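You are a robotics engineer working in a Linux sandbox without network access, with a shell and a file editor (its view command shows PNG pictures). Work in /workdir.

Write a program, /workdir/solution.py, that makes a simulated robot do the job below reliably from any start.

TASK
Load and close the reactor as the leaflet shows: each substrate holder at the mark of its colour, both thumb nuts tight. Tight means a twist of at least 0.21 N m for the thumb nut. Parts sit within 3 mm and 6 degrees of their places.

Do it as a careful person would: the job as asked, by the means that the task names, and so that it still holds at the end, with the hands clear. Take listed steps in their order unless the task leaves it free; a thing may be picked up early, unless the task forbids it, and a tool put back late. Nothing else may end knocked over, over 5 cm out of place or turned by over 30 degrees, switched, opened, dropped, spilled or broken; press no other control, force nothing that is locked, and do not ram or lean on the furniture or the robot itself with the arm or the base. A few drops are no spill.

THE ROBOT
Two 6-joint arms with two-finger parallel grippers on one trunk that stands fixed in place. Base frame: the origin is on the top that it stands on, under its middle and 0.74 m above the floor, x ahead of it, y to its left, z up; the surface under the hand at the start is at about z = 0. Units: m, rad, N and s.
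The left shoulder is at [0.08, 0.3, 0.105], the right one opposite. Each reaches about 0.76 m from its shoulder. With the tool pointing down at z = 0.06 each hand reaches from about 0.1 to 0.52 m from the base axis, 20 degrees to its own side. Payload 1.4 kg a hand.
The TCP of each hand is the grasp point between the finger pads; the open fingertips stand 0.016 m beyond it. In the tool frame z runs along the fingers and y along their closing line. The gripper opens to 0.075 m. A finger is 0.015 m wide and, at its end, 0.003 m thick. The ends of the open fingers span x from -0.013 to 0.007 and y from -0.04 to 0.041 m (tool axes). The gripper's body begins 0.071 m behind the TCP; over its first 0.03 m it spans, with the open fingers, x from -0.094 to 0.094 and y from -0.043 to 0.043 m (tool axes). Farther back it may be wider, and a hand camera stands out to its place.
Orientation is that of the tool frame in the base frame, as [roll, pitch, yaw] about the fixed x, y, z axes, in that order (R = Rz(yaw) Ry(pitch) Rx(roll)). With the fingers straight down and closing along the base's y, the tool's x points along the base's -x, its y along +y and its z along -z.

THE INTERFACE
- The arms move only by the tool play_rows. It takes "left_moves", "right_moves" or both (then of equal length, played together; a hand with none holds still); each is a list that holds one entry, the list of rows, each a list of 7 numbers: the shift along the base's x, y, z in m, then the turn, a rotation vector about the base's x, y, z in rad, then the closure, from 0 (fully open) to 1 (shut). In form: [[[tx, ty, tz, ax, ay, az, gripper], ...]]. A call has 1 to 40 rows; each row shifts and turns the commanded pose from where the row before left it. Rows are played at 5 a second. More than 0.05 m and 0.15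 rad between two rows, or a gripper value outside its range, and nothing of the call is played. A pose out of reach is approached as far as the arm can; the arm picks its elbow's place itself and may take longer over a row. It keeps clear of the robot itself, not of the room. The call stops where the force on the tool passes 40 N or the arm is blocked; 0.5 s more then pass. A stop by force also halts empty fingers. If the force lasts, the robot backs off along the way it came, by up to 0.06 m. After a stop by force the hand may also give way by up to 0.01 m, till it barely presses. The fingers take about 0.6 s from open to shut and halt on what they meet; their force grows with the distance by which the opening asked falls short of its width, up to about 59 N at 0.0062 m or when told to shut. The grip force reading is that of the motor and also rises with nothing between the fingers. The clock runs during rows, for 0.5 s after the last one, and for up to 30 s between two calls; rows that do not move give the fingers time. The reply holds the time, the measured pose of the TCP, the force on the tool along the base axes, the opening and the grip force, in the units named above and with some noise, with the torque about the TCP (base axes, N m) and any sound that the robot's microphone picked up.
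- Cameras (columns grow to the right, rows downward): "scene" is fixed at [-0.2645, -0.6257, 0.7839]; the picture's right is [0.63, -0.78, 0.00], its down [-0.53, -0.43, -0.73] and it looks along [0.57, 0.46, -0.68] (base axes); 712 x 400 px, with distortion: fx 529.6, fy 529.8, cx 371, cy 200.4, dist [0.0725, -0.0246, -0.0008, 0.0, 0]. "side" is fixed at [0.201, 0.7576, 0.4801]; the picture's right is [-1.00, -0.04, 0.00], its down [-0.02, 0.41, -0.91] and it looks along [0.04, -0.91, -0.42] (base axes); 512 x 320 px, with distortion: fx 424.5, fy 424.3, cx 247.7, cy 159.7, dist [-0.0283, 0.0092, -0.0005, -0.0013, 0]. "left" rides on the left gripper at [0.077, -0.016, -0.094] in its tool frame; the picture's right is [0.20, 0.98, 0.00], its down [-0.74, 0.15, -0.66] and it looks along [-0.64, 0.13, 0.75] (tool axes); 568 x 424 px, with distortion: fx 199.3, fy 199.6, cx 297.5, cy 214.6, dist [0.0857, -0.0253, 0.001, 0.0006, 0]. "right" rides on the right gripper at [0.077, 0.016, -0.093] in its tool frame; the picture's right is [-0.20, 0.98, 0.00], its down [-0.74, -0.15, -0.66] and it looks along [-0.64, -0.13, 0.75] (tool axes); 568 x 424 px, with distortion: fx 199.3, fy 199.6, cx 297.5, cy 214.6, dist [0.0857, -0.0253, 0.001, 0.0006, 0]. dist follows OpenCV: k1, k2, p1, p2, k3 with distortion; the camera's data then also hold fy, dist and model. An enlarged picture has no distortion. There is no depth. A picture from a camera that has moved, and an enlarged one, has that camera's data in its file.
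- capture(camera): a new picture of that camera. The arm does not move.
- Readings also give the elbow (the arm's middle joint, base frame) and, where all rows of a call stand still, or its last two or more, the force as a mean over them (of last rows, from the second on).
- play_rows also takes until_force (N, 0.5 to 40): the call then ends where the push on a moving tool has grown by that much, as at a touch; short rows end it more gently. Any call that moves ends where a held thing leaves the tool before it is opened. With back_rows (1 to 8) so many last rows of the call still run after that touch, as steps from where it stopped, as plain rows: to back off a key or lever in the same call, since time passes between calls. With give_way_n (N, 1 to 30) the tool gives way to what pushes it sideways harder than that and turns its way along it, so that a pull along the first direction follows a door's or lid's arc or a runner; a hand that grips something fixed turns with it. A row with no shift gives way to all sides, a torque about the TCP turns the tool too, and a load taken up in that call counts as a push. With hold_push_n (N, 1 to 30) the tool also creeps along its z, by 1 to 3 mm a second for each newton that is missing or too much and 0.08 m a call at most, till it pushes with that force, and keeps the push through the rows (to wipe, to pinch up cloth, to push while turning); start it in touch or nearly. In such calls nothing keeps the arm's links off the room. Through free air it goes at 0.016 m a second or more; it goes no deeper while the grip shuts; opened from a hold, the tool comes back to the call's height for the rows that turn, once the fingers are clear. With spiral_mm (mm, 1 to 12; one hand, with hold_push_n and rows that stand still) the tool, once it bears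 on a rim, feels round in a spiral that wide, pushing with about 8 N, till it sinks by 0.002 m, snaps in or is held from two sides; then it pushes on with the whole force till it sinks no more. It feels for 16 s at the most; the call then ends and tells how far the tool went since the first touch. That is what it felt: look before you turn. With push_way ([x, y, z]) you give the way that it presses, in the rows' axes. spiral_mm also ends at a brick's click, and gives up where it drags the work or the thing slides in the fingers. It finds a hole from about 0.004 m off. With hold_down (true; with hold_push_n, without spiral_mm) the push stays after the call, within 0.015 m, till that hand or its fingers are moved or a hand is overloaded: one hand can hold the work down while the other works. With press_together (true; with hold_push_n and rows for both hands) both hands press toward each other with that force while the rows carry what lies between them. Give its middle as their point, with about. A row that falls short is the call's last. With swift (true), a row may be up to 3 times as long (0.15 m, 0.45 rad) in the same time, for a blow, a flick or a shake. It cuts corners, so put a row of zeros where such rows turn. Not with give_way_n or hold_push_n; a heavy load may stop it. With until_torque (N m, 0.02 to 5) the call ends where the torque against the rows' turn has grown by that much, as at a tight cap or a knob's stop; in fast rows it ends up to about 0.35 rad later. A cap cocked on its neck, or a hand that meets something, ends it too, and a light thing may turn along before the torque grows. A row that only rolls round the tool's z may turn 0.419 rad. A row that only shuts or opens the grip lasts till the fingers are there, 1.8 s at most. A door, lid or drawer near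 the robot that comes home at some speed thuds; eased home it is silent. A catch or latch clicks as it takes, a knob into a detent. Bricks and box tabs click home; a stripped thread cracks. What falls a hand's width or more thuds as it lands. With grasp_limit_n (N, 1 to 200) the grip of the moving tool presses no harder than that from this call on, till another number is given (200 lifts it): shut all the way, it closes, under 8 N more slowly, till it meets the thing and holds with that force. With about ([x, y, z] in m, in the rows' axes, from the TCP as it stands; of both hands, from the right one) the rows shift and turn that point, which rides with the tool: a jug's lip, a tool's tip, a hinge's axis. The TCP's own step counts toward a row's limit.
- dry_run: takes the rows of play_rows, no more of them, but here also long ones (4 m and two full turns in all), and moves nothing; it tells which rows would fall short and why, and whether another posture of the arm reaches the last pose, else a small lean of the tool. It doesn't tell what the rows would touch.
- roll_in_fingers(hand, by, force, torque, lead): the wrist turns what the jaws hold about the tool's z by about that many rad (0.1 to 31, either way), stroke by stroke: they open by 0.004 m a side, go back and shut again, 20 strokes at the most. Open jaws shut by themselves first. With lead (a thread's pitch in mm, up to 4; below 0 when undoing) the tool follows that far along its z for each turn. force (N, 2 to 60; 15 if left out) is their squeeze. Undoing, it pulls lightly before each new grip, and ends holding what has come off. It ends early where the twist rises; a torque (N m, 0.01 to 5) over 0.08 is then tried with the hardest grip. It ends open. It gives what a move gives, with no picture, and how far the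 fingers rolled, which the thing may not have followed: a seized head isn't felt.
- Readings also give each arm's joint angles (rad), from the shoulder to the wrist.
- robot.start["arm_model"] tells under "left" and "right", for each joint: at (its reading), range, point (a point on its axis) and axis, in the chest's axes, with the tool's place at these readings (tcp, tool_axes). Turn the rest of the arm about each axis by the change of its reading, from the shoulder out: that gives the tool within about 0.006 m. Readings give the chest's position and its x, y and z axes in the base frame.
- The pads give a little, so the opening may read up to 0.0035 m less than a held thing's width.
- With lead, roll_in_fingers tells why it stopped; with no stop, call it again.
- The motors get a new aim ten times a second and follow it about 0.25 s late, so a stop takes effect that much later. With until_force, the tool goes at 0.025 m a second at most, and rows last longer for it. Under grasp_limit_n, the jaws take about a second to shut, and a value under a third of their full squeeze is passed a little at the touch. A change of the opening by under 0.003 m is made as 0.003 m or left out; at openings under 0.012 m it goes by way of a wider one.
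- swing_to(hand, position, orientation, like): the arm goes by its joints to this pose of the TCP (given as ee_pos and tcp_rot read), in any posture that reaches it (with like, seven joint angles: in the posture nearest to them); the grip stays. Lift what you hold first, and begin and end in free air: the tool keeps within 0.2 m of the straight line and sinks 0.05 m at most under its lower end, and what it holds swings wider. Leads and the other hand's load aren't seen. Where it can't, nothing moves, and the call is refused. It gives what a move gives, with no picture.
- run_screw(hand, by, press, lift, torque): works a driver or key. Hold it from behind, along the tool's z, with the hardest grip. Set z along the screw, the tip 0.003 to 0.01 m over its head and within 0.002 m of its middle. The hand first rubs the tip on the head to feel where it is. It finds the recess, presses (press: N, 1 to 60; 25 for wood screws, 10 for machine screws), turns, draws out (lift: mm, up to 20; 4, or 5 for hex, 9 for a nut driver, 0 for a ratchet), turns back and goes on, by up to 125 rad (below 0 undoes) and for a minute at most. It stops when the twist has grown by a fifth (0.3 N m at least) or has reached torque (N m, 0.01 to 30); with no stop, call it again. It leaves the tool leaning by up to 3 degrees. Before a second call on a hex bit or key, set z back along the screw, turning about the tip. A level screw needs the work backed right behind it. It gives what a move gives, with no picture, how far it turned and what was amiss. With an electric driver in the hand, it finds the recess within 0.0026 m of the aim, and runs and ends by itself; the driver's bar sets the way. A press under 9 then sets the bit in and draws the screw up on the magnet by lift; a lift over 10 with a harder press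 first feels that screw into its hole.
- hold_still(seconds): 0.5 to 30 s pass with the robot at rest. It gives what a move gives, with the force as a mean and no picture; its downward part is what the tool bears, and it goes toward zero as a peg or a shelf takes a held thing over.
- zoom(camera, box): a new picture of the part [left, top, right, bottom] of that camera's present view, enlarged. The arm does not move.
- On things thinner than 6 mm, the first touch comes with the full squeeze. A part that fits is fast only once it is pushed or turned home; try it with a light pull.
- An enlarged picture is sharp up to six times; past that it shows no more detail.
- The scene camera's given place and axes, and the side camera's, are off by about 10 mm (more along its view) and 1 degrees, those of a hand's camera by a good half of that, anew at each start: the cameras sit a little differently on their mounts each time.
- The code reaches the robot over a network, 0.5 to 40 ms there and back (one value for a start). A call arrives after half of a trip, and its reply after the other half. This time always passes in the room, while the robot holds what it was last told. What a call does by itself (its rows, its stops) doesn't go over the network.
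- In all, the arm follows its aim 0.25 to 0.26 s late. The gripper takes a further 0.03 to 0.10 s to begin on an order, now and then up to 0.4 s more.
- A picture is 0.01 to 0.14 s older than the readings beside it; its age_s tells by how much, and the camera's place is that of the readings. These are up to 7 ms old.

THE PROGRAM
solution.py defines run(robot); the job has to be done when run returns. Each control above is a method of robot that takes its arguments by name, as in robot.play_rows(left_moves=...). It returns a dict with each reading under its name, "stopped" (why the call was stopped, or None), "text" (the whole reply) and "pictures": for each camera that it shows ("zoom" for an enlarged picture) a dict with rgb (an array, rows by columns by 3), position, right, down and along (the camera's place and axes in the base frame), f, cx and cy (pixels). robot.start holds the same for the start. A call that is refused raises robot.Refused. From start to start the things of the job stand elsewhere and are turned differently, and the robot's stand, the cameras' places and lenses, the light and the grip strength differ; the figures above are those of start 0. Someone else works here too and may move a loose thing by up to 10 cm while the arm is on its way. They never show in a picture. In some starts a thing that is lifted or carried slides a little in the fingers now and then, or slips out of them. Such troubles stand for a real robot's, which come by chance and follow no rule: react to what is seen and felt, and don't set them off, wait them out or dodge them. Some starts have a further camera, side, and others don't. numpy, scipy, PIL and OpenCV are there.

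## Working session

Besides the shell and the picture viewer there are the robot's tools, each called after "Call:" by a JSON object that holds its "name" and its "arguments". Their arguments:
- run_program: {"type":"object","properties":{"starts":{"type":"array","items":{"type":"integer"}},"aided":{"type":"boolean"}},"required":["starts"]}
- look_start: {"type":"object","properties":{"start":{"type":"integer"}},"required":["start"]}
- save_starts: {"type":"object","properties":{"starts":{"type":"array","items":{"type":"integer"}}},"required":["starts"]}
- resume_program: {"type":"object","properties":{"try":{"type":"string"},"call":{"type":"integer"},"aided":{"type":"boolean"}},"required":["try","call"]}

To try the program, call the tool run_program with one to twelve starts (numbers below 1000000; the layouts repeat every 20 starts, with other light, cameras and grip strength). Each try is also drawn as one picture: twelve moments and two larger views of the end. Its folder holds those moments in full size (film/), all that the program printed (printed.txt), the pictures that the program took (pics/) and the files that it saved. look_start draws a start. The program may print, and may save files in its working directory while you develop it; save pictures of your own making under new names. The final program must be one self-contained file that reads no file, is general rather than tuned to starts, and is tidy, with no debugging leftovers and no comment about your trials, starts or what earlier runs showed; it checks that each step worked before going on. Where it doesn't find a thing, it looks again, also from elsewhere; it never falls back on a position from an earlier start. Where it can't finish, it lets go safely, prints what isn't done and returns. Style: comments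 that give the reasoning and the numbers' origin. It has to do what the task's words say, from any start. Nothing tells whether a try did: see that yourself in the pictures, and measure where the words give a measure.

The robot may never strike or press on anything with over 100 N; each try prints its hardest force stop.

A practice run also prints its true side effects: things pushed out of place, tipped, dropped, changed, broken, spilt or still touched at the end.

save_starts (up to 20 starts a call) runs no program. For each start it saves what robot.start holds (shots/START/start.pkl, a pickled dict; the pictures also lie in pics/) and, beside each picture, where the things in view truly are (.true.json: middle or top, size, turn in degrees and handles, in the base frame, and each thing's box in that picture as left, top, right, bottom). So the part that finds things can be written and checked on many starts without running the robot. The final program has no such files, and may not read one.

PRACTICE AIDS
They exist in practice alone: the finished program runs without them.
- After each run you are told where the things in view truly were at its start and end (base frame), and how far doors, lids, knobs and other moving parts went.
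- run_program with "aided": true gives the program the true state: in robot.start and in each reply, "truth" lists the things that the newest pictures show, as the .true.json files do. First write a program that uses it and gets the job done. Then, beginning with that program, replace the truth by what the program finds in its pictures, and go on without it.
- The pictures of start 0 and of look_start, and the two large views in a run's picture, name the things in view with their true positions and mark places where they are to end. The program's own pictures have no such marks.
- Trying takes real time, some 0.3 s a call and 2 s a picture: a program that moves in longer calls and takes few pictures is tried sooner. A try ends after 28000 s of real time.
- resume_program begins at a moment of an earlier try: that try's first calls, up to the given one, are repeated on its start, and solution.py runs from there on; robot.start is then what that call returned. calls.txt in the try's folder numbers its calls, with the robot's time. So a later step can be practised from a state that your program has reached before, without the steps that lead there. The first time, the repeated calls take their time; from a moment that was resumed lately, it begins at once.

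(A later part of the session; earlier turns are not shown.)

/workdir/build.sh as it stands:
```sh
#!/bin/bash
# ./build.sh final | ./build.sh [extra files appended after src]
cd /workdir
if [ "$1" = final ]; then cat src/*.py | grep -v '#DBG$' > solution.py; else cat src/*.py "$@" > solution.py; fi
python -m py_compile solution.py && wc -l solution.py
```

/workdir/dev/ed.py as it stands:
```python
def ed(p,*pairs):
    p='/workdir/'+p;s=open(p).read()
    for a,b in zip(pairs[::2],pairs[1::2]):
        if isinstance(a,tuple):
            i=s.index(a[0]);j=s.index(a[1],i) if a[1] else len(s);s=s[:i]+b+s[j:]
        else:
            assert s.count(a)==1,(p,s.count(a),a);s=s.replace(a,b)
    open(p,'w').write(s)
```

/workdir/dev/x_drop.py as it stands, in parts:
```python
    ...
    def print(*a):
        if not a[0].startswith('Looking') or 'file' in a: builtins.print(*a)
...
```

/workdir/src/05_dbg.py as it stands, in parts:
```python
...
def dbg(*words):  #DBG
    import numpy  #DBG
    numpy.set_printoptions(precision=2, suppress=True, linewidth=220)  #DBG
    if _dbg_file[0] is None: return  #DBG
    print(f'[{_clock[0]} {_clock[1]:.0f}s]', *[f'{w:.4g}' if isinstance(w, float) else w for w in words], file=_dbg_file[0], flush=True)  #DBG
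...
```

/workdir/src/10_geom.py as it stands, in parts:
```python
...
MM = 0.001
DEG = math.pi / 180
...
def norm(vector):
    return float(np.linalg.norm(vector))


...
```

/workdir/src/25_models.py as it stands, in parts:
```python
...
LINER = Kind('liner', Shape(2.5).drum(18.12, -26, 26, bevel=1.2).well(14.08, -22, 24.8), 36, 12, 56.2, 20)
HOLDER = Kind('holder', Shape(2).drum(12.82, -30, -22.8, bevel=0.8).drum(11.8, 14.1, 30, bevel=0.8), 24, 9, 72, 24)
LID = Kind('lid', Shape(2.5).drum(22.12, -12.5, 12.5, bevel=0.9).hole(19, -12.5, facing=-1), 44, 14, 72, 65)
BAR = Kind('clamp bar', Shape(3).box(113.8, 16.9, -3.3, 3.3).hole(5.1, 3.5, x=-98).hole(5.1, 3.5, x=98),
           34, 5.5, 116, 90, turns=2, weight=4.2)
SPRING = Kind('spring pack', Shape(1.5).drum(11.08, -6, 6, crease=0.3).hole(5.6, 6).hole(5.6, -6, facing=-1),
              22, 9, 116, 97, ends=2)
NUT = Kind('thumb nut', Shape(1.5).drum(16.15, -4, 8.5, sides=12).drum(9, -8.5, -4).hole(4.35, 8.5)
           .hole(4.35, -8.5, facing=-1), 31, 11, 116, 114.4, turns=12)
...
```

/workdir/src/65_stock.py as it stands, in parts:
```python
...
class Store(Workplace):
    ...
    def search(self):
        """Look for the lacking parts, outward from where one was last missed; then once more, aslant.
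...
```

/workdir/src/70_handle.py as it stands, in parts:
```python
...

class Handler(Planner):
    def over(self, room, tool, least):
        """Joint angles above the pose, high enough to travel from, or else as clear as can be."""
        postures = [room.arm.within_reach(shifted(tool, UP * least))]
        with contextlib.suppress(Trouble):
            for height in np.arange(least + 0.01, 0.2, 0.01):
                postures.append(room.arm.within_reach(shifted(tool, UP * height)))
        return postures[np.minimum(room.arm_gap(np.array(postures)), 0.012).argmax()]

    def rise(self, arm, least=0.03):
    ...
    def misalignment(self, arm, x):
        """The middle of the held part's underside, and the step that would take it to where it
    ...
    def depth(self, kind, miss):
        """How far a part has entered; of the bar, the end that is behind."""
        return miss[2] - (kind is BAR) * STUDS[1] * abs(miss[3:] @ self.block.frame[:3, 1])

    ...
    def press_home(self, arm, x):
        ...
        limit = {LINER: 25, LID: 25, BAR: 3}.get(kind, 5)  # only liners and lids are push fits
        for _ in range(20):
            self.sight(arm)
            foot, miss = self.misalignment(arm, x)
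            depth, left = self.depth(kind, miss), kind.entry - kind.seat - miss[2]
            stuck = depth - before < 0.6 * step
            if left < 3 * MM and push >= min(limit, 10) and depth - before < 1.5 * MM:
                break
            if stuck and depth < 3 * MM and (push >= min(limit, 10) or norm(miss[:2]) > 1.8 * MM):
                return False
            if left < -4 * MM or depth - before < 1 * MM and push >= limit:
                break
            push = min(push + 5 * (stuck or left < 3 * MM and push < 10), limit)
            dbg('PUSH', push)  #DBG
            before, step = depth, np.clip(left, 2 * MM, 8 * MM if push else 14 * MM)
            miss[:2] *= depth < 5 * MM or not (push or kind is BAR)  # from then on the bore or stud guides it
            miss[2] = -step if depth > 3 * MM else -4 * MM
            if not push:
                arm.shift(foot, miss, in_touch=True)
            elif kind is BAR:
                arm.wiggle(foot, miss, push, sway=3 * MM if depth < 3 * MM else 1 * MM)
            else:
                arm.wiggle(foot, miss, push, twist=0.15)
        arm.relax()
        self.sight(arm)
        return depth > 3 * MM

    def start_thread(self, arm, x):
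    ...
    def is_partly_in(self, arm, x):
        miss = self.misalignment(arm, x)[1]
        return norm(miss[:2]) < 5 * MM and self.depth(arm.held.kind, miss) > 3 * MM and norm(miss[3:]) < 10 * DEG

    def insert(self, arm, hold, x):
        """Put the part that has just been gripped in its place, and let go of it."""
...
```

View /workdir/pics/m.png

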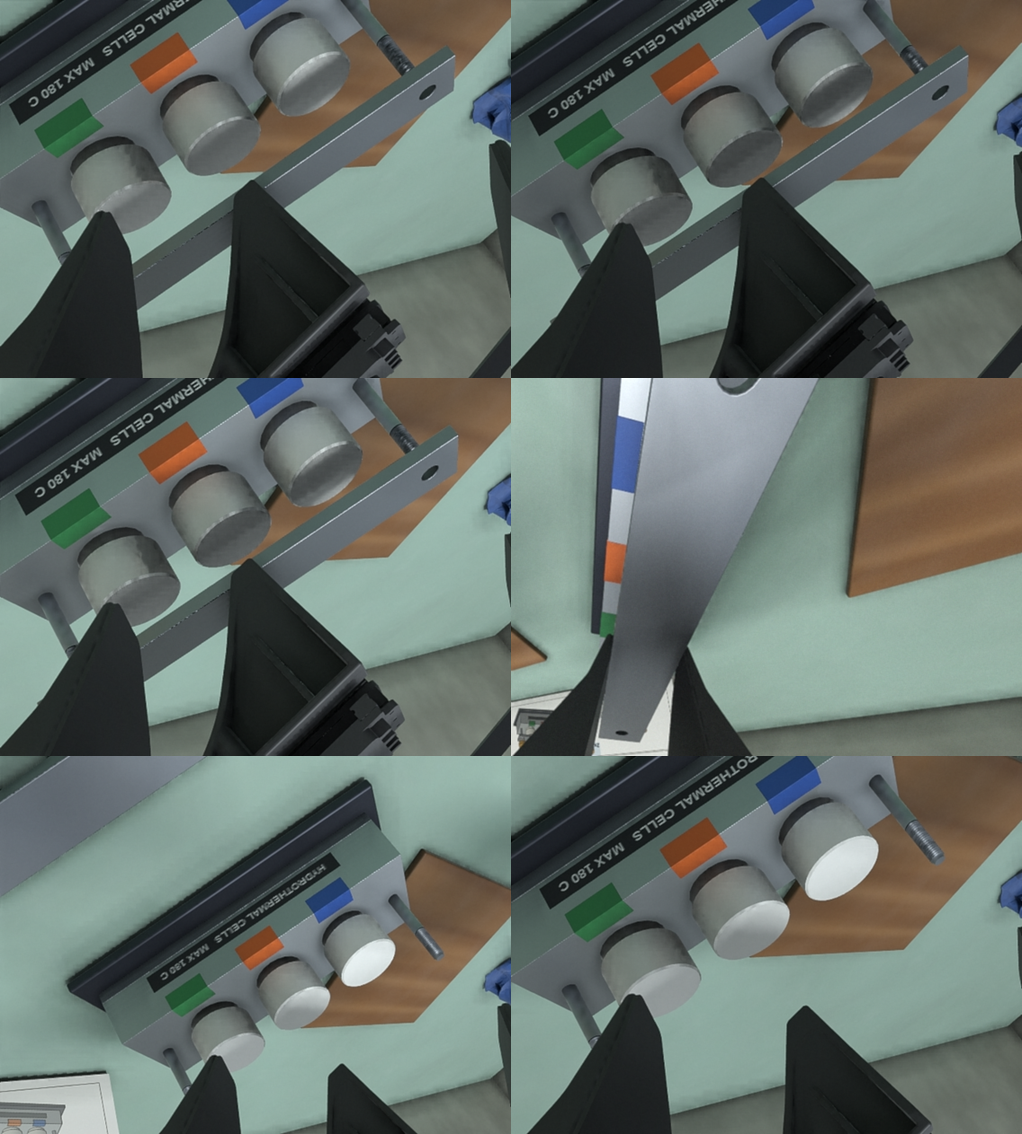

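```bash
cd /workdir; cat > dev/b1.py <<'E'
import sys,re,glob
for d in sorted(sum((glob.glob(f'/workdir/runs/{r}_start*') for r in sys.argv[1:]),[])):
    kind=None;seq=None;out=[]
    for l in open(d+'/dbg.txt'):
        m=re.search(r'\] plan (.*?) (left|right) cost',l)
        if m: kind=m.group(1)
        if ' DIP ' in l:
            if seq: out.append(seq)
            seq=[kind[:2]] if kind in('clamp bar','spring pack') else None
        elif seq is not None:
            m=re.search(r' miss \[([^\]]*)\]',l)
            if m: seq.append('%.1f'%float(m.group(1).split()[2]))
            elif ' PUSH ' in l: seq[-1]+='p'+l.split()[-1]
            elif 'SEAT' in l or 'NUDGE' in l or 'TROUBLE' in l: out.append(seq);seq=None
    print(d[-12:],' | '.join(' '.join(s) for s in out))
E
python dev/b1.py 033 034; cat src/45_room.py | sed -n 60,96p
```

```text
033_start100 cl 8.4p0 22.8p0 24.8p3 24.9 24.9 | sp 3.9p5 19.1p5 19.7 19.8 | sp 7.4p0 15.9p0 18.0p5 17.8 17.7
033_start101 cl 4.7p3 18.1p3 23.8p3 23.5 23.3 | sp -0.0p5 10.7p5 17.5p5 18.4 18.2 | sp 1.8p5 18.1p5 18.1 18.0
033_start103 cl 8.8p0 22.4p0 25.3p3 25.9 25.9 | sp 5.7p0 18.1p5 18.0 17.3 | sp 10.7p0 18.7p5 21.3p5 21.2 21.1
033_start107 cl -0.1 -6.5 | cl -0.4p3 14.3p3 23.1p3 25.8p3 26.4 26.5 | sp 0.9p5 15.8p5 16.4 15.9 | sp 7.3p0 19.1p5 19.6 21.8
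033_start108 cl 3.0p3 14.9p3 24.1p3 24.2 24.1 | sp 4.4p0 17.4p5 18.6 18.4 | sp 8.4p0 17.6p5 18.2 17.8
033_start110 cl 7.5p0 20.4p0 24.2p3 25.8 25.6 | sp 9.3p0 18.2p5 17.7 17.8 | sp 1.1p5 18.9p5 18.1 18.2
033_start111 cl 7.2p0 20.9p0 24.9p3 26.1 26.1 | sp 8.2p0 18.7p5 19.6 19.1 | sp 8.1p0 18.0p5 18.9 18.6
033_start113 cl 4.4p3 21.7p3 24.1p3 24.1 24.0 | sp 6.6p0 19.0p5 19.1 19.1 | sp 2.0p5 15.7p5 19.2p5 19.5 19.4
033_start115 cl 6.4p3 18.9p3 24.5p3 24.5 24.5 | sp 6.6p0 17.9p5 19.1 19.0 | sp 6.3p0 16.6p5 20.4p5 20.2 20.8
033_start116 cl 2.0p3 12.0p3 25.7p3 26.3 26.8 | sp 10.1p0 17.5p5 18.8 18.5 | sp 6.6p0 18.5p5 18.4 18.4
033_start117 cl 1.6p3 2.5 -0.6 -5.0 | cl 3.0p3 3.2 -4.8 -4.8 | cl 3.7 -5.0 | cl 5.0 -7.6 | cl 4.8p0 17.8p0 24.5p3 24.4 24.2 | sp 7.8p0 19.6p5 20.3 20.4 | sp 5.5p0 17.2p5 16.8 17.7
033_start118 cl 2.3 -1.7 -9.9 | cl 6.5p0 19.8p0 27.0p3 28.3p3 28.5 28.4 | sp 1.7p5 17.2p5 17.4 17.3 | sp 9.1p0 18.5p5 18.5 18.6
034_start120 cl 7.6p0 21.4p0 23.3p3 23.3 | sp 6.2p0 18.4p5 18.9 | sp 7.7p0 17.1p5 19.1p5 19.3
034_start122 cl 2.5p3 2.4 -8.6 | cl 2.9p3 2.8 -12.6 -7.8 | cl 2.7p3 10.9p3 23.7p3 24.6p3 24.5 | sp 6.1p0 18.6p5 19.4 | sp 1.0p5 18.4p5 18.5
034_start124 cl 4.0p3 11.6p3 24.3p3 25.9p3 25.9 | sp 7.0p0 17.8p5 18.3 | sp 3.8p5 14.8p5 18.7p5 18.6
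034_start125 cl 4.1p3 14.1p3 25.0p3 24.9 | sp 7.2p0 18.3p5 19.4 | sp 0.8p5 18.4p5 18.4
034_start126 cl 6.8p0 21.3p0 24.4p3 24.5 | sp 8.2p0 18.8p5 18.6 | sp 7.9p0 18.3p5 18.7
034_start129 cl 5.2p3 23.0p3 25.4p3 25.3 | sp 4.0p5 19.1p5 19.1 | sp 9.2p0 19.1p5 19.0
034_start130 cl 6.2p0 20.3p0 24.5p3 24.8 | sp 9.0p0 18.6p5 18.8 | sp 3.2p5 18.6p5 16.7
034_start132 
034_start133 cl 3.6p3 3.6 | cl -0.3 -5.9 | cl 6.5p0 21.3p0 24.5p3 25.0 | sp 5.5p0 17.3p5 19.6p5 20.1 | sp 4.7p0 17.5p5 19.7p5 19.9
034_start134 cl -0.4 -3.8 | cl 0.2p3 10.8p3 23.8p3 24.5p3 24.6 | sp 1.5p5 18.6p5 18.4 | sp 7.0p0 18.1p5 17.7
034_start137 cl 11.3p0 25.0p3 25.0 | sp 8.9p0 18.4p5 19.3 | sp 7.2p0 18.2p5 17.7
034_start139 cl 3.9p3 14.7p3 25.0p3 25.0 | sp 6.9p0 18.1p5 19.1 | sp 2.5p5 18.6p5 19.2
                    return detour + [goal]
        return None

    def go_to_first(self, goals):
        """Move to the first of the postures to which there is a way."""
        for goal in [*goals[:3], *goals[3:150:25]]:  # the first ones tend to be alike
            waypoints = self.route(goal)
            if waypoints:
                return self.arm.follow(waypoints)
        raise NoWay(f'no clear way for the {self.arm.name} arm')

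    def viewpoints(self, points, distances, slants, margin=0.025, count=20000):
        """Clear postures that show the points, and the camera's frame in each. The camera's
        distance and its slant from the vertical lie in the given ranges."""
        def axes_about(z, hint):
            x = unit(np.cross(hint, z))
            return np.stack([x, np.cross(z, x), z], -1)

        bearing, slant = CHANCE.uniform(0, 2 * math.pi, count), CHANCE.uniform(*slants, count)
        outward = np.c_[np.sin(slant) * np.cos(bearing), np.sin(slant) * np.sin(bearing), np.cos(slant)]
        # The fingers fill the middle of the picture's lower half, so the aim lies in the upper one.
        aim = unit(CHANCE.uniform([-0.6, -0.6, 1], [0.6, -0.2, 1], (count, 3)))
        cameras = np.tile(np.eye(4), (count, 1, 1))
        cameras[:, :3, :3] = (axes_about(-outward, CHANCE.normal(size=(count, 3)))
                              @ axes_about(aim, EY).swapaxes(1, 2))
        cameras[:, :3, 3] = (points.min(0) + points.max(0)) / 2 + outward * CHANCE.uniform(*distances, (count, 1))
        joints = self.arm.joints_for(cameras @ inverse(self.arm.mount))
        # Near a stretched elbow or a folded wrist the arm is slow to come to rest.
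        good = (self.arm.linkage.spare(joints) > 0.03) & (joints[:, 2] > 0.9) & (np.sin(joints[:, 4]) > 0.55)
        good[good] = self.arm_gap(joints[good], horizon=margin) >= margin
        local = (points - cameras[:, None, :3, 3]) @ cameras[:, :3, :3]
        across, down = np.moveaxis(local[..., :2] / np.maximum(local[..., 2:], MM), -1, 0)
        shown = good * ((np.abs(across) < 1.2) & (down > -0.92) & (down < 0.1)).mean(1)
        good &= shown >= 0.95 * shown.max()
        return joints[good], cameras[good]
```

```bash
cd /workdir; python - <<'E'
import sys; sys.path.insert(0,'dev')
from ed import ed
ed('src/70_handle.py',
"""class Handler(Planner):
""","""# A part counts as past the rim once it seems to be this far in. The height of one that merely
# rests on the studs' tips can be misjudged by 5 mm.
PAST_RIM = {LINER: 3 * MM, HOLDER: 3 * MM, LID: 3 * MM, BAR: 8 * MM, SPRING: 8 * MM, NUT: 3 * MM}


class Handler(Planner):
""",
"if stuck and depth < 3 * MM and (push","if stuck and depth < PAST_RIM[kind] and (push",
"        return depth > 3 * MM\n","        return depth > PAST_RIM[kind]\n",
"""        miss = self.misalignment(arm, x)[1]
        return norm(miss[:2]) < 5 * MM and self.depth(arm.held.kind, miss) > 3 * MM and norm(miss[3:]) < 10 * DEG
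""","""        kind, miss = arm.held.kind, self.misalignment(arm, x)[1]
        return norm(miss[:2]) < 5 * MM and self.depth(kind, miss) > PAST_RIM[kind] and norm(miss[3:]) < 10 * DEG
""")
E
cat src/68_plan.py src/75_nuts.py; sed -n 1,60p src/45_room.py
```

```text
# ---------------------------------------------------------------------------------------------
# Planning how to hold a part
# ---------------------------------------------------------------------------------------------

ROOM_TO_PICK = 16 * MM  # by how much the fingers stand wider than the part
ROOM_TO_LET_GO = 7 * MM
LEANS = np.arange(-115, 116, 5) * DEG
REGRIP = 4.0  # the cost of setting a part down and taking it anew
# Ways to pick a part, for ever tighter spots: the fingers' play, brushing, and the cost.
PICKS = ((ROOM_TO_PICK, 0.0, 0.0), (ROOM_TO_LET_GO, 0.0, 1.5 * REGRIP), (5 * MM, 3.5 * MM, 6 * REGRIP))


def grasp(kind, lean, middle=0.0):
    """The tool's pose in a part's frame, leant about the fingers' closing line. The part's axis
    runs through the middle (tool x) of the pads' stretch that touches it. That stretch lies at the
    part's end, for between a holder's ends there is glass."""
    tool = pose(rot(EY * (math.pi + lean))) @ pose(at=(-middle, 0, max(kind.bite / 2, 5 * MM) - FINGERTIP))
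    _, back, front, _, _ = FINGER[-1]
    lowest = apply(tool, [(back * MM, 0, FINGERTIP), (front * MM, 0, FINGERTIP)])[:, 2].min()
    return shifted(tool, UP * (kind.half - kind.bite - lowest))


def around(frame, kind):
    """The frames that a part could as well have."""
    return np.vstack([frame @ end @ turns_about(2, np.zeros(3), kind.turns) for end in kind.ends])


def awkwardness(room, tools, opening, stroke=0.015, thinning=1, brushing=0.0):
    """The cost of each tool pose: infinite where the hand does not fit, or cannot rise by stroke.
    Brushing is how much of its safety margin the hand may use up."""
    arm, costs = room.arm, np.full(tools.shape[:-2], math.inf)
    downward = tools[..., 2, 2] < -0.3
    tools = tools[downward]
    joints, raised = arm.joints_for(tools), arm.joints_for(pose(at=UP * stroke) @ tools)
    spare = np.minimum(arm.linkage.spare(joints), arm.linkage.spare(raised))
    wide, gap = np.zeros((2, len(tools)))
    good = (spare > 0.06) & (np.abs(joints[:, 5]) < arm.linkage.range[5, 1] - 0.27)  # room for a twist
    wide[good] = room.arm_gap(joints[good], with_fingers=False)
    good = wide > 4 * MM
    skin = hand_shape(opening).skin[::thinning]
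    margins = np.clip(-0.1 * skin[:, 2], 0, 5 * MM)  # only the fingertips are guided by sight
    good[good] = room.gap(spread(tools[good], skin), margins, horizon=2 * MM) > 0.8 * MM - brushing
    # Raised a little, the fingertips are clear of what the part stands on, and the gap that is
    # left is the one to its neighbours.
    gap[good] = room.gap(spread(tools[good], skin) + 10 * MM * UP, horizon=12 * MM)
    cost = (5 * MM / np.maximum(gap, MM)) ** 3 + (6 * MM / np.maximum(wide, MM)) ** 2 + (0.06 / spare) ** 2
    cost += (np.maximum(1.15 - raised[:, 2], 0) / 0.15) ** 2  # a stretched arm is clumsy and feels forces poorly
    cost += 2 * (1 + tools[:, 2, 2]) + 8 * tools[:, 2, 1] ** 2  # best from above, closing level
    costs[downward] = np.where(gap > 2.5 * MM - brushing / 4, cost, math.inf)
    return costs


def seating_costs(room, kind, seat, holds):
    """The tool poses with which each hold could put the part home, and their costs."""
    tools = around(shifted(seat, 4 * MM * UP), kind) @ holds[..., None, :, :]
    costs = awkwardness(room, tools, kind.width + ROOM_TO_LET_GO, kind.entry - kind.seat + 2 * MM)
    if kind is NUT:  # it is turned on by one notch before it is let go
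        costs = np.maximum(costs, np.roll(costs, 1, axis=-1))
    return tools, costs + (np.arccos(np.clip(-tools[..., 2, 2], -1, 1)) / (16 * DEG)) ** 2


def settling_angle(kind, frame):
    """How far from the frame a part may be tilted when it is let go: under half of what topples it."""
    topples = math.atan2(kind.width / 2, kind.half)
    return 0.45 * (topples if abs(frame[2, 2]) > 0.5 else math.pi / 2 - topples) * (kind is not BAR) + 0.01


class Planner(Store):
    def seat(self, kind, x):
        """A part's frame when it is home, x along the block."""
        return self.block.frame @ pose(at=(x, 0, kind.seat + kind.half))

    def free_places(self, part, footprint, count):
        """Level places with room for the footprint, well apart; those on the way to the block first."""
        points = GRID[(np.abs(GRID[..., 0] - 0.33) < 0.16) & (np.abs(GRID[..., 1]) < 0.5)]
        cloud, covered = self.room(self.arms[0], [part]).tree.data, points + footprint[:, None]
        room = cKDTree(cloud[cloud[:, 2] > BOARD_TOP + MM, :2]).query(covered[..., :2])[0].min(0)
        levels = np.array([self.levels(each) for each in covered])
        detour = sum(np.linalg.norm(points - body.at, axis=1) for body in (part, self.block))
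        merit = (1 + np.minimum(room, 0.055) - 0.1 * detour) * (np.ptp(levels, axis=0) == 0) * (room > 9 * MM)
        places = []
        while merit.any() and len(places) < count:
            places.append(points[merit.argmax()] + levels[0, merit.argmax()] * UP)
            merit[np.linalg.norm(points - places[-1], axis=1) < 0.08] = 0
        return places

    def stopovers(self, part):
        """For each way to set the part down at a free place, the frames that it could as well have."""
        kind, ways, size = part.kind, [], part.shape.corners.max(0)
        headings = [rot(UP * angle) for angle in np.arange(0, 360, 30) * DEG]
        if kind is BAR:
            footprint = np.array(list(itertools.product(np.linspace(-1, 1, 13), (-1, 1), [0]))) * (size + 5 * MM)
            return [around(pose(turn, place + kind.half * UP), kind)
                    for turn in headings[:6] for place in self.free_places(part, footprint @ turn.T, 5)]
        for place in self.free_places(part, disc(np.zeros(3), norm(size) + 5 * MM), 9):
            ways.append(around(pose(at=place + kind.half * UP), kind)[::len(kind.turns) // 12])
            if part.axis[2] < -0.3:  # one that is on its head may have to be moved before it can be turned
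                ways.append(ways[-1] @ FLIP)
            ways += [pose(turn @ rot(EY * math.pi / 2), place + kind.width / 2 * UP)
                     @ turns_about(2, np.zeros(3), np.array([0, math.pi])) for turn in headings]
        return ways

    def plan(self, part, x):
        """The next move toward having the part home at x: the arm, its hold on the part, its opening,
        and where to set the part down, or None if it can go straight in. A part that lies on its side
        or its head, or that the fitting arm cannot reach, needs one to three such stopovers."""
        kind, rooms = part.kind, [self.room(arm, [part], alone=True) for arm in self.arms]
        holds = np.array([[end @ grasp(kind, lean) for lean in LEANS] for end in (np.eye(4), FLIP)])
        opening = kind.width + ROOM_TO_PICK
        # Costs are tabled by arm, by the end that is held, and by lean.
        tools = around(part.frame, kind) @ holds[:, :, None]
        picks = np.array([[cost + awkwardness(room, tools, kind.width + play, brushing=brushing) for room in rooms]
                          for play, brushing, cost in PICKS])
        plays, picks = np.array(PICKS)[picks.argmin(0), 0], picks.min(0)
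        for failed in self.failed_picks:
            picks += REGRIP * np.exp(-(((tools - failed) / [0.6, 0.6, 0.6, 0.02]) ** 2).sum((-1, -2)))
        home = np.array([seating_costs(room, kind, self.seat(kind, x), holds)[1].min(-1) for room in rooms])
        onward, ways = home[None], [None]
        if (picks.min(-1) + home).min() > picks.min() + home.min() + REGRIP:
            ways += self.stopovers(part)
            takes = np.array([[awkwardness(room, frames @ holds[:, :, None], opening, thinning=3).min(-1)
                               for room in rooms] for frames in ways[1:]]).reshape(-1, *home.shape)
            # Setting a part down tilted needs the tool pose of a neighbouring lean.
            tilts = np.abs(LEANS - LEANS[:, None]) / np.reshape(
                [settling_angle(kind, frames[0]) for frames in ways[1:]], (-1, 1, 1, 1, 1))
            puts = (takes[..., None, :] + np.where(tilts > 1, math.inf, 2 * tilts ** 2)).min(-1)
            for _ in range(3):
                later = (takes + onward.min(0)).min((1, 2, 3), keepdims=True)
                onward = np.vstack([home[None], puts + REGRIP + later])
        totals = picks + onward.min(0)[..., None]
        side, end, lean, turn = np.unravel_index(totals.argmin(), totals.shape)
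        if totals.min() == math.inf:
            raise Trouble(f'there is no way to take the {part.name} to its place')
        way = ways[onward[:, side, end, lean].argmin()]
        dbg('plan', part.name, self.arms[side].name, 'cost', totals.min(), 'end', end, 'lean', LEANS[lean] / DEG, None if way is None else (way[0][:3, 3], way[0][:3, 2]))  #DBG
        self.last_plan = totals.min(), end, LEANS[lean] / DEG  #DBG
        opening = kind.width + plays[side, end, lean, turn]
        return self.arms[side], inverse(part.frame) @ tools[end, lean, turn], opening, None if way is None else way[0]

    def landing(self, arm, frame):
        """The best tool pose for setting the held part down at the frame, as it is held now."""
        kind, most = arm.held.kind, settling_angle(arm.held.kind, frame)
        tilts = np.linspace(-1.3, 1.3, 11) * most  # the part may have pivoted since the plan was made
        frames = around(frame, kind) @ np.array([pose(rot(arm.grip[1, :3] * tilt)) for tilt in tilts])[:, None]
        lowest = spread(frames, kind.shape.corners)[..., 2].min(-1)
        frames[..., 2, 3] += apply(frame, kind.shape.corners)[:, 2].min() - lowest
        tools = frames @ inverse(arm.grip)
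        costs = awkwardness(self.room(arm), pose(at=2 * MM * UP) @ tools, kind.width + ROOM_TO_PICK)
        costs += 2 * (tilts[:, None] / most) ** 2
        if costs.min() == math.inf:
            raise Trouble(f'the {arm.held.name} cannot be set down as it is held')
        return tools.reshape(-1, 4, 4)[costs.argmin()]


# ---------------------------------------------------------------------------------------------
# Screwing the nuts down
# ---------------------------------------------------------------------------------------------

PITCH = 1.25 * MM / (2 * math.pi)  # M8, per radian
NUT_OPENING = 46 * MM
# The task asks for 0.21 N m; the joints' friction adds up to 0.15 N m to the reading.
TIGHT = 0.45
# The pads slip on the knurl at about 0.012 N m for each newton, so this grip cannot overdo it.
NUT_SQUEEZE = 55
NUT_ON_PADS = -3 * MM  # under load the knurl tends to roll off the pads' front edge


class Fitter(Handler):
    def plan_strokes(self, nut):
        """The arm with the longest clockwise stroke on the nut, its tool pose at the start of that
        stroke (from the nut's middle), and the stroke's angle."""
        best, notch = (0.0, None), 5 * DEG
        for arm in self.arms:
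            room = self.room(arm, [nut], alone=True)
            for lean in np.arange(-45, 46, 5) * DEG:
                holds = turns_about(2, np.zeros(3), -np.arange(0, 4 * math.pi, notch)) @ grasp(NUT, lean, NUT_ON_PADS)
                tools = pose(at=nut.at) @ holds
                joints = arm.joints_for(tools)
                good = (arm.linkage.spare(joints) > 0.07) & (joints[:, 2] > 0.95)
                good[good] = room.arm_gap(joints[good], with_fingers=False) > 8 * MM
                good[good] = room.gap(spread(tools[good], hand_shape(NUT_OPENING).skin)) > 4 * MM
                first = 0
                for last in range(len(good)):
                    first = first if good[last] else last + 1
                    stroke = (last - first) * notch
                    score = stroke * math.cos(1.5 * lean)
                    best = max(best, (score, arm, holds[min(first, last)], stroke), key=lambda way: way[0])
        if best[0] < 20 * DEG:
            raise Trouble('no arm can turn the thumb nut')
        dbg('ARC', best[1].name, best[3] / DEG, angle_between(best[2][:3, 2], -UP) / DEG)  #DBG
        return best[1:]

    def screw(self, nut):
        """Run the nut down to its spring pack or, once it is there, give it up to two thirds of a turn.
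        Tells whether it got tight."""
        arm, hold, stroke = self.plan_strokes(nut)
        lowest = min(NUT_DOWN, nut.at[2] - NUT.half - 0.8 * MM)

        def turn(start, end, gripping):
            angles = np.linspace(start, end, math.ceil(abs(end - start) / 0.125) + 1)[1:]
            tools = turns_about(2, nut.at, -angles) @ pose(at=nut.at) @ hold
            tools[:, 2, 3] -= gripping * PITCH * (angles - start)
            # A light push helps the thread to catch.
            arm.steer(arm.joints_for(tools), gripping, 3 * (gripping and to_go(NUT_DOWN) > 7 * math.pi))
            nut.frame = moved(nut.frame, -gripping * (end - start) * np.append(PITCH * UP, UP))

        def to_go(height):
            return (nut.at[2] - NUT.half - height) / PITCH

        self.approach(arm, pose(at=nut.at) @ hold, NUT_OPENING)
        self.take_bearings(arm, nut.corners)
        arm.settle(pose(at=nut.at + UP * (NUT.bite + 5 * MM)) @ hold, 2.5 * MM)
        arm.settle(pose(at=nut.at) @ hold, 1.5 * MM)
        angle, twist = 0.0, 0.0
        while twist < TIGHT and to_go(lowest) > 0:
            if angle:
                turn(angle, 0, False)
            angle = 0.0
            arm.set_fingers(0, NUT_SQUEEZE)
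            if not NUT.fills(arm.opening):
                raise Trouble('the fingers have missed the thumb nut')
            while twist < TIGHT and to_go(lowest) > 0 and angle < stroke - DEG:
                # The twist can only be read at rest, so the last 0.8 mm are made in small steps.
                step = min(max(to_go(NUT_DOWN + 0.8 * MM), 4 * DEG if twist > 0.2 else 10 * DEG), stroke - angle)
                turn(angle, angle + step, True)
                angle, twist = angle + step, arm.torque[2]
                dbg('TQ', round(twist * 100), arm.force.round(), round(arm.opening * 1e4), round(angle / DEG), round(nut.at[2] * 1e3, 2))  #DBG
            arm.set_fingers(NUT_OPENING)
        self.rise(arm)
        self.check_place(arm, nut, nut.place, nut.at[2] - NUT.half)
        if twist >= TIGHT and to_go(NUT_DOWN + 1.5 * MM) > 0:
            raise Trouble('the thumb nut binds before it is down')
        return twist >= TIGHT


# ---------------------------------------------------------------------------------------------
# Keeping clear
# ---------------------------------------------------------------------------------------------

class Room:
    """What one arm has to keep clear of: the table, a cloud of points, and the robot itself."""

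    def __init__(self, arm, cloud, centres, radii):
        """The other arm is given as balls."""
        self.arm, self.tree = arm, cKDTree(cloud, balanced_tree=False)
        trunk = np.linspace([0, 0, 0], [-0.04, 0, 0.6], 9)  # the post between the arms
        self.other = np.vstack([centres, trunk]), np.append(radii, [0.1] * len(trunk))

    def gap(self, points, radii=0.0, horizon=0.03):
        """Least distance of each set of points (or balls) from things, up to the horizon."""
        distance = self.tree.query(points, distance_upper_bound=horizon + np.max(radii))[0]
        return np.minimum((np.minimum(distance, points[..., 2]) - radii).min(-1), horizon)

    def arm_gap(self, joints, with_fingers=True, horizon=0.03):
        """Least gap around the arm in each posture. Without the fingers, it is left to the caller
        to look at these and at what they hold more closely."""
        centres, radii = self.arm.balls(joints)
        checked = list(range(6, 15)) if with_fingers else [6, 7, 8, 9, 10, 11, 14]
        gaps = [self.gap(centres[..., checked, :], radii[checked], horizon)]
        if with_fingers and self.arm.held:
            skin = self.arm.held.shape.skin
            load = spread(self.arm.tool_at(joints) @ self.arm.grip, skin[::len(skin) // 60])
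            gaps.append(self.gap(load, 4 * MM, horizon))
            centres, radii = np.concatenate([centres, load], -2), np.append(radii, [4 * MM] * load.shape[-2])

        def between(first, others, other_radii):
            apart = np.linalg.norm(centres[..., first:, None, :] - others[..., None, :, :], axis=-1)
            return (apart - radii[first:, None] - other_radii).min((-1, -2))

        return np.min(gaps + [between(1, *self.other), between(11, centres[..., :5, :], radii[:5] + 0.01)], axis=0)

    def route(self, goal, margin=0.02):
        """Joint angles to go through on the way to the goal, or None."""
        start, linkage = self.arm.command, self.arm.linkage
        ends = np.array([start, goal])
        end_gaps, end_balls = self.arm_gap(ends), self.arm.balls(ends)[0]

        def is_clear(waypoints):
            path = np.vstack([np.linspace(a, b, 2 + int(np.abs(b - a).max() / 0.04))
                              for a, b in zip([start] + waypoints, waypoints)])
            # The ends may lie closer to things than the margin; then the gap has to open steadily.
            away = np.linalg.norm(self.arm.balls(path)[0][:, None] - end_balls, axis=-1).max(-1)
            needed = np.minimum((end_gaps - 2 * MM + 0.25 * away).min(1), margin)
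            return (linkage.spare(path) >= min(linkage.spare(start), 0)).all() and (self.arm_gap(path) >= needed).all()

        def raised(joints, size):  # the shoulder leans back and the forearm comes up
            change = size * CHANCE.uniform([-0.3, -1, -0.8, -0.8, -0.5, -0.5], [0.3, 0.1, 0.3, 0.2, 0.5, 0.5])
            return np.clip(joints + change, linkage.range[:, 0] + 0.02, linkage.range[:, 1] - 0.02)

        if is_clear([goal]):
            return [goal]
        for size in np.linspace(0.1, 1.0, 40):
            for detour in ([raised((start + goal) / 2, size)], [raised(start, size), raised(goal, size)]):
                if is_clear(detour + [goal]):
                    return detour + [goal]
```

```bash
cd /workdir; cat src/10_geom.py src/20_shape.py src/50_see.py
```

```text
import collections
import contextlib
import functools
import itertools
import math

import cv2
import numpy as np
from scipy.spatial import ConvexHull, cKDTree
from scipy.spatial.transform import Rotation

MM = 0.001
DEG = math.pi / 180
EX, EY, UP = np.eye(3)
CHANCE = np.random.default_rng(0)  # views and detours are found by sampling


# ---------------------------------------------------------------------------------------------
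# Rigid motions
# ---------------------------------------------------------------------------------------------

def rot(vector):
    """Rotation matrix of a rotation vector."""
    return cv2.Rodrigues(np.asarray(vector, float))[0]


def rotvec(matrix):
    """Rotation vector of a rotation matrix (OpenCV rounds very small turns to zero)."""
    sine = 0.5 * np.array([matrix[2, 1] - matrix[1, 2], matrix[0, 2] - matrix[2, 0],
                           matrix[1, 0] - matrix[0, 1]])
    if np.trace(matrix) > 2.9999:
        return sine
    return cv2.Rodrigues(np.ascontiguousarray(matrix))[0].ravel()


def norm(vector):
    return float(np.linalg.norm(vector))


def unit(vectors):
    return vectors / np.maximum(np.linalg.norm(vectors, axis=-1, keepdims=True), 1e-12)


def wrap(angle):
    return (angle + math.pi) % (2 * math.pi) - math.pi


def heading(vector):
    return math.atan2(vector[1], vector[0])


def angle_between(a, b):
    return math.acos(np.clip(unit(a) @ unit(b), -1, 1))


def turn_onto(a, b):
    """The shortest rotation that takes direction a to direction b."""
    axis = np.cross(a, b)
    if norm(axis) < 1e-9:
        axis = np.cross(a, [0.6, 0.8, 0.01])
    return rot(unit(axis) * angle_between(a, b))


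def pose(rotation=np.eye(3), at=(0, 0, 0)):
    frame = np.eye(4)
    frame[:3, :3], frame[:3, 3] = rotation, at
    return frame


def inverse(frame):
    return np.linalg.inv(frame)  # transposing would let rounding errors grow in chained corrections


def apply(frame, points):
    return np.asarray(points) @ frame[:3, :3].T + frame[:3, 3]


def shifted(frame, shift):
    return pose(frame[:3, :3], frame[:3, 3] + shift)


def moved(frame, step):
    """The frame shifted by step[:3] and turned by step[3:] about its own origin (base axes)."""
    return pose(rot(step[3:]) @ frame[:3, :3], frame[:3, 3] + step[:3])


def step_between(a, b):
    """The step that moves frame a to frame b."""
    return np.concatenate([b[:3, 3] - a[:3, 3], rotvec(b[:3, :3] @ a[:3, :3].T)])


# ---------------------------------------------------------------------------------------------
# Shapes: the edges that a camera can see, and convex solids for hiding and collision tests
# ---------------------------------------------------------------------------------------------

class Solid:
    """A convex solid, kept as the planes that bound it."""

    def __init__(self, corners):
        self.corners = np.asarray(corners, float)
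        planes = np.unique(ConvexHull(self.corners).equations.round(6), axis=0)
        self.normals, self.offsets = planes[:, :3], planes[:, 3]
        self.middle = (self.corners.min(0) + self.corners.max(0)) / 2
        self.radius = np.linalg.norm(self.corners - self.middle, axis=1).max()

    def distance(self, points):
        """A lower bound of each point's distance; below zero inside."""
        return (points @ self.normals.T + self.offsets).max(1)

    def skin(self, spacing):
        """Points that cover the surface."""
        ticks = [np.linspace(low, high, math.ceil((high - low) / spacing) + 1)
                 for low, high in zip(self.corners.min(0), self.corners.max(0))]
        grid = np.stack(np.meshgrid(*ticks), -1).reshape(-1, 3)
        heights = grid @ self.normals.T + self.offsets
        onto = grid - heights.max(1, keepdims=True) * self.normals[heights.argmax(1)]
        near = (np.abs(heights.max(1)) < spacing / 2) & (self.distance(onto) < 0.2 * MM)
        return np.vstack([onto[near], self.corners])

    def top(self, points, up):
        """How far above each point the solid's upper side lies; zero beside the solid."""
        rate = self.normals @ up + 1e-15
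        cut = -(points @ self.normals.T + self.offsets) / rate
        top, bottom = cut[:, rate > 0].min(1), cut[:, rate < 0].max(1)
        return np.where(top > bottom, top, 0)

    def hides(self, eye, points, grow):
        """Which lines of sight pass through the solid, grown by that much?"""
        sight = points - eye
        off_line = np.linalg.norm(np.cross(unit(sight), self.middle - eye), axis=1)
        near = off_line < self.radius + 2 * abs(grow)
        if near.any():
            start = self.normals @ eye + self.offsets - grow
            rate = sight[near] @ self.normals.T + 1e-15
            cut = -start / rate
            enter = np.where(rate < 0, cut, 0).max(1)
            leave = np.where(rate > 0, cut, 1).min(1)
            near[near] = np.maximum(enter, 0) < np.minimum(leave, 1)
        return near


class Shape:
    """Points on edges, each with its direction, the normals of the two faces that meet there
    and the weight that it has where both faces show (on the outline it weighs 1).
    The builders take millimetres."""

    def __init__(self, spacing):
        self.spacing = spacing
        self.edges = np.zeros((0, 13))
        self.solids = []
        self.mouth = None

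    def skin(self):
        return np.vstack([solid.skin(np.clip(solid.radius / 8, 2.5 * MM, 5 * MM)) for solid in self.solids])

    def corners(self):
        return np.vstack([solid.corners for solid in self.solids])

    def edge(self, a, b, normal_1, normal_2, crease):
        count = max(1, round(norm(b - a) / self.spacing))
        points = a + np.outer((np.arange(count) + 0.5) / count, b - a)
        rest = np.concatenate([unit(b - a), normal_1, normal_2, [crease]])
        self.edges = np.vstack([self.edges, np.hstack([points * MM, np.tile(rest, (count, 1))])])

    def loft(self, rings, creases, upright_crease):
        """Edges of the surface through level rings. They run up the outside and down a hole;
        level faces adjoin the first and the last one."""
        rings = np.asarray(rings, float)
        onward = np.roll(rings, -1, axis=1)
        faces = unit(np.cross(onward[:-1] - rings[:-1], rings[1:] - rings[:-1]))
        level = np.tile(UP * np.sign(rings[-1, 0, 2] - rings[0, 0, 2]), (1, rings.shape[1], 1))
        faces = np.concatenate([-level, faces, level])
        for i, j in np.ndindex(rings.shape[:2]):
            if creases[i] is not None:
                self.edge(rings[i, j], onward[i, j], faces[i, j], faces[i + 1, j], creases[i])
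            if i and upright_crease is not None:
                self.edge(rings[i - 1, j], rings[i, j], faces[i, j - 1], faces[i, j], upright_crease)

    @staticmethod
    def ring(radius, z, x, sides):
        angles = (np.arange(sides) + 0.5) * 2 * math.pi / sides
        return np.c_[x + radius * np.cos(angles), radius * np.sin(angles), np.full(sides, z)]

    def drum(self, radius, low, high, x=0.0, bevel=0.0, sides=48, crease=1.0):
        if bevel:
            profile = [(radius - bevel, low), (radius, low + bevel),
                       (radius, high - bevel), (radius - bevel, high)]
            creases = [0, 0.3, 0.3, 0]
        else:
            profile, creases = [(radius, low), (radius, high)], [crease, crease]
        self.loft([self.ring(r, z, x, sides) for r, z in profile], creases, 0)
        corners = [self.ring(r, z, x, min(sides, 16)) for r, z in profile]
        self.solids.append(Solid(np.vstack(corners) * MM))
        return self

    def box(self, half_x, half_y, low, high, crease=1.0):
        rings = [[(i * half_x, j * half_y, z) for i, j in ((1, 1), (-1, 1), (-1, -1), (1, -1))]
                 for z in (low, high)]
        self.loft(rings, [crease, crease], crease / 3)
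        self.solids.append(Solid(np.vstack(rings) * MM))
        return self

    def outline(self, corners, normal):
        """A closed figure on a flat face."""
        corners = np.asarray(corners, float)
        for a, b in zip(corners, np.roll(corners, -1, axis=0)):
            self.edge(a, b, normal, normal, 1.0)
        return self

    def hole(self, radius, z, facing=1, x=0.0):
        return self.outline(self.ring(radius, z, x, 48 if radius > 8 else 24), UP * facing)

    def well(self, radius, floor, mouth):
        self.mouth = np.array([radius, floor, mouth]) * MM
        return self.hole(radius, floor).hole(radius, mouth)


# ---------------------------------------------------------------------------------------------
# Finding things in a picture
# ---------------------------------------------------------------------------------------------

COARSE_TO_FINE = [12 * MM, 12 * MM, 8 * MM, 5 * MM, 3 * MM, 2 * MM, 1 * MM, 0.7 * MM, 0.4 * MM]
# Hue range (degrees) and least saturation of the paints on the marks and caps.
PAINTS = {'blue': (200, 245, 0.4), 'orange': (5, 32, 0.62), 'green': (105, 160, 0.38)}


def refit(views, body, loose, reach, others, good, across=np.eye(3)):
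    """Fit the body where it is thought to be and, unless the views bear that out well, also from
    places around, along the first two axes of across. Returns the support of the best pose, in which the body is left."""
    expected, best = body.frame, (-1.0, None)
    reaches = [step for step in COARSE_TO_FINE if step <= reach]
    for offset in np.vstack([np.zeros(3), Shape.ring(0.8 * reach, 0, 0, 6) @ across.T]):
        body.frame = shifted(expected, offset)
        fit(views, [body], {body: loose}, reaches, others)
        shares, lengths = np.array([support(view, body, others) for view in views]).T
        step = step_between(expected, body.frame)
        share = shares @ lengths / max(lengths.sum(), 30) * (step @ loose @ step < 30)
        best = max(best, (share, body.frame), key=lambda found: found[0])
        if best[0] > good:
            break
    share, body.frame = best
    return share


def paint_masks(rgb):
    hue, saturation, value = cv2.split(cv2.cvtColor(cv2.blur(rgb, (3, 3)).astype(np.float32), cv2.COLOR_RGB2HSV))
    return {colour: (hue > low) & (hue < high) & (saturation > least) & (value > 45)
            for colour, (low, high, least) in PAINTS.items()}


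def block_guesses(view):
    """Poses of the block that would put two of its marks on painted spots in the view."""
    spots = []
    for colour, mask in paint_masks(view.rgb).items():
        _, _, stats, middles = cv2.connectedComponentsWithStats(mask.astype(np.uint8))
        for area, pixel in zip(stats[1:, cv2.CC_STAT_AREA], middles[1:]):
            place = view.on_level(pixel, BLOCK_TOP)
            if 80 < area / (view.pixels_per_metre(place) * MM) ** 2 < 1500:  # a mark has 310 mm2 on top
                spots.append((colour, place))
    guesses = []
    for (first, a), (second, b), (third, c) in itertools.permutations(spots, 3):
        length, crooked = norm(c - a) / (BORES[2] - BORES[0]), norm((a + c) / 2 - b)
        if len({first, second, third}) == 3 and 0.7 < length < 1.4 and crooked < 10 * MM:
            turn = rot(UP * heading(c - a))
            middle = view.at + ((a + b + c) / 3 - view.at) / length
            guesses.append(pose(turn, middle - turn @ [0, MARK_Y, BLOCK_TOP]))
    return guesses


def find_block(view, expected=(), others=()):
    """The block as the view shows it, with the covariance of its pose; or None."""
    best, best_share = None, 0.6
    for frame in list(expected) + block_guesses(view):
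        block = Body(BLOCK, frame)
        block.covariance = fit([view], [block], {block: leeway(0.02, 0.1)}, COARSE_TO_FINE,
                               [view.hand, *others])[block]
        share, length = support(view, block, [view.hand, *others])
        if share > best_share and length > 500:
            best, best_share = block, share
    dbg('block share', best_share)  #DBG
    return best


def mark_colours(view, block):
    """For each bore, the share of its mark that shows each of the paints (3 x 3)."""
    patch = np.array(list(itertools.product((-9, -3, 3, 9), (-2, 2), (0,)))) * MM + [0, MARK_Y, BLOCK_TOP]
    pixels = np.array([view.project(apply(block.frame, patch + x * EX)) for x in BORES])
    masks = paint_masks(view.rgb)
    return np.stack([view.sample(pixels, masks[colour].astype(np.float32)).mean(1) for colour in COLOURS], 1)
```

```bash
cd /workdir; ./build.sh final; cat > dev/lint.py <<'E'
import ast,collections,re,sys
s=open('/workdir/solution.py').read();t=ast.parse(s)
words=collections.Counter(re.findall(r'[A-Za-z_]\w*',re.sub(r'#.*','',s)))
defs=set()
for n in ast.walk(t):
    if isinstance(n,(ast.FunctionDef,ast.ClassDef)): defs.add(n.name)
    if isinstance(n,ast.Name) and isinstance(n.ctx,ast.Store): defs.add(n.id)
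    if isinstance(n,ast.Attribute) and isinstance(n.ctx,ast.Store): defs.add(n.attr)
    if isinstance(n,ast.alias): defs.add(n.asname or n.name)
print('once:',[d for d in defs if words[d]<2])
loads={n.attr for n in ast.walk(t) if isinstance(n,ast.Attribute) and isinstance(n.ctx,ast.Load)}
print('attr never loaded:',{n.attr for n in ast.walk(t) if isinstance(n,ast.Attribute) and isinstance(n.ctx,ast.Store)}-loads)
names={n.id for n in ast.walk(t) if isinstance(n,ast.Name) and isinstance(n.ctx,ast.Load)}
print('funcs never used:',[n.name for n in ast.walk(t) if isinstance(n,ast.FunctionDef) and n.name not in names|loads])
import builtins
print('undefined:',names-defs-{a.arg for a in ast.walk(t) if isinstance(a,ast.arg)}-set(dir(builtins))-{h.name for h in ast.walk(t) if isinstance(h,ast.ExceptHandler)})
for f in ast.walk(t):
    if isinstance(f,ast.FunctionDef):
        st={n.id for n in ast.walk(f) if isinstance(n,ast.Name) and isinstance(n.ctx,ast.Store)}|{a.arg for a in f.args.args}
        ld={n.id for n in ast.walk(f) if isinstance(n,ast.Name) and isinstance(n.ctx,ast.Load)}
        u=st-ld-{'_','self'}
        if u: print('unused in',f.name,u)
for i,l in enumerate(s.split('\n'),1):
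    if len(l)>120: print(i,len(l),l.strip()[:100])
    if l.rstrip()!=l: print('trailing',i)
print('DBG' in s, re.findall(r'\b(?:dbg|keep|snapshot|truth|pickle|open)\(',s), len(re.findall(r'\n\n\n\n',s)))
E
python dev/lint.py
```

```text
2420 solution.py
once: ['RISER_TOP', 'wrap']
attr never loaded: {'force'}
funcs never used: ['wrap', 'run']
undefined: set()
unused in set_fingers {'reply'}
unused in pick {'before'}
772 121 self.command = np.clip(self.joints + self.load * self.bend(self.joints), *(self.linkage.range + [0.0
1024 122 places around, along the first two axes of across. Returns the support of the best pose, in which th
1120 127 nearest[(nearest == 0) & (green < 0.4 * np.median(np.append(green[nearest == 0], 0)))] = 2  # black 
1235 121 right, down = (cv2.Sobel(view.light, -1, *order, scale=1 / 8) / (2 * np.sqrt(view.light.mean(2, keep
1571 124 guesses.append(max(((sweep(view, maps, part, shifts), part) for part in parts), key=lambda guess: gu
1956 136 (loose, (-7, -5, -3, -2, -1, 0, 1, 2, 3, 5, 7), [(0, 0), (0, 2), (0, 4), (0, 7), (-2, 0), (2, 0), (-
1980 123 self.face(watcher, corners, (0.2, 0.38), slants, lambda sights: 0.7 * (sights @ unsure) ** 2, [arm.h
2001 126 view = arm.look(corners, 0.012) if kind is BAR else self.take_bearings(arm, np.vstack([corners, corn
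False [] 0
```

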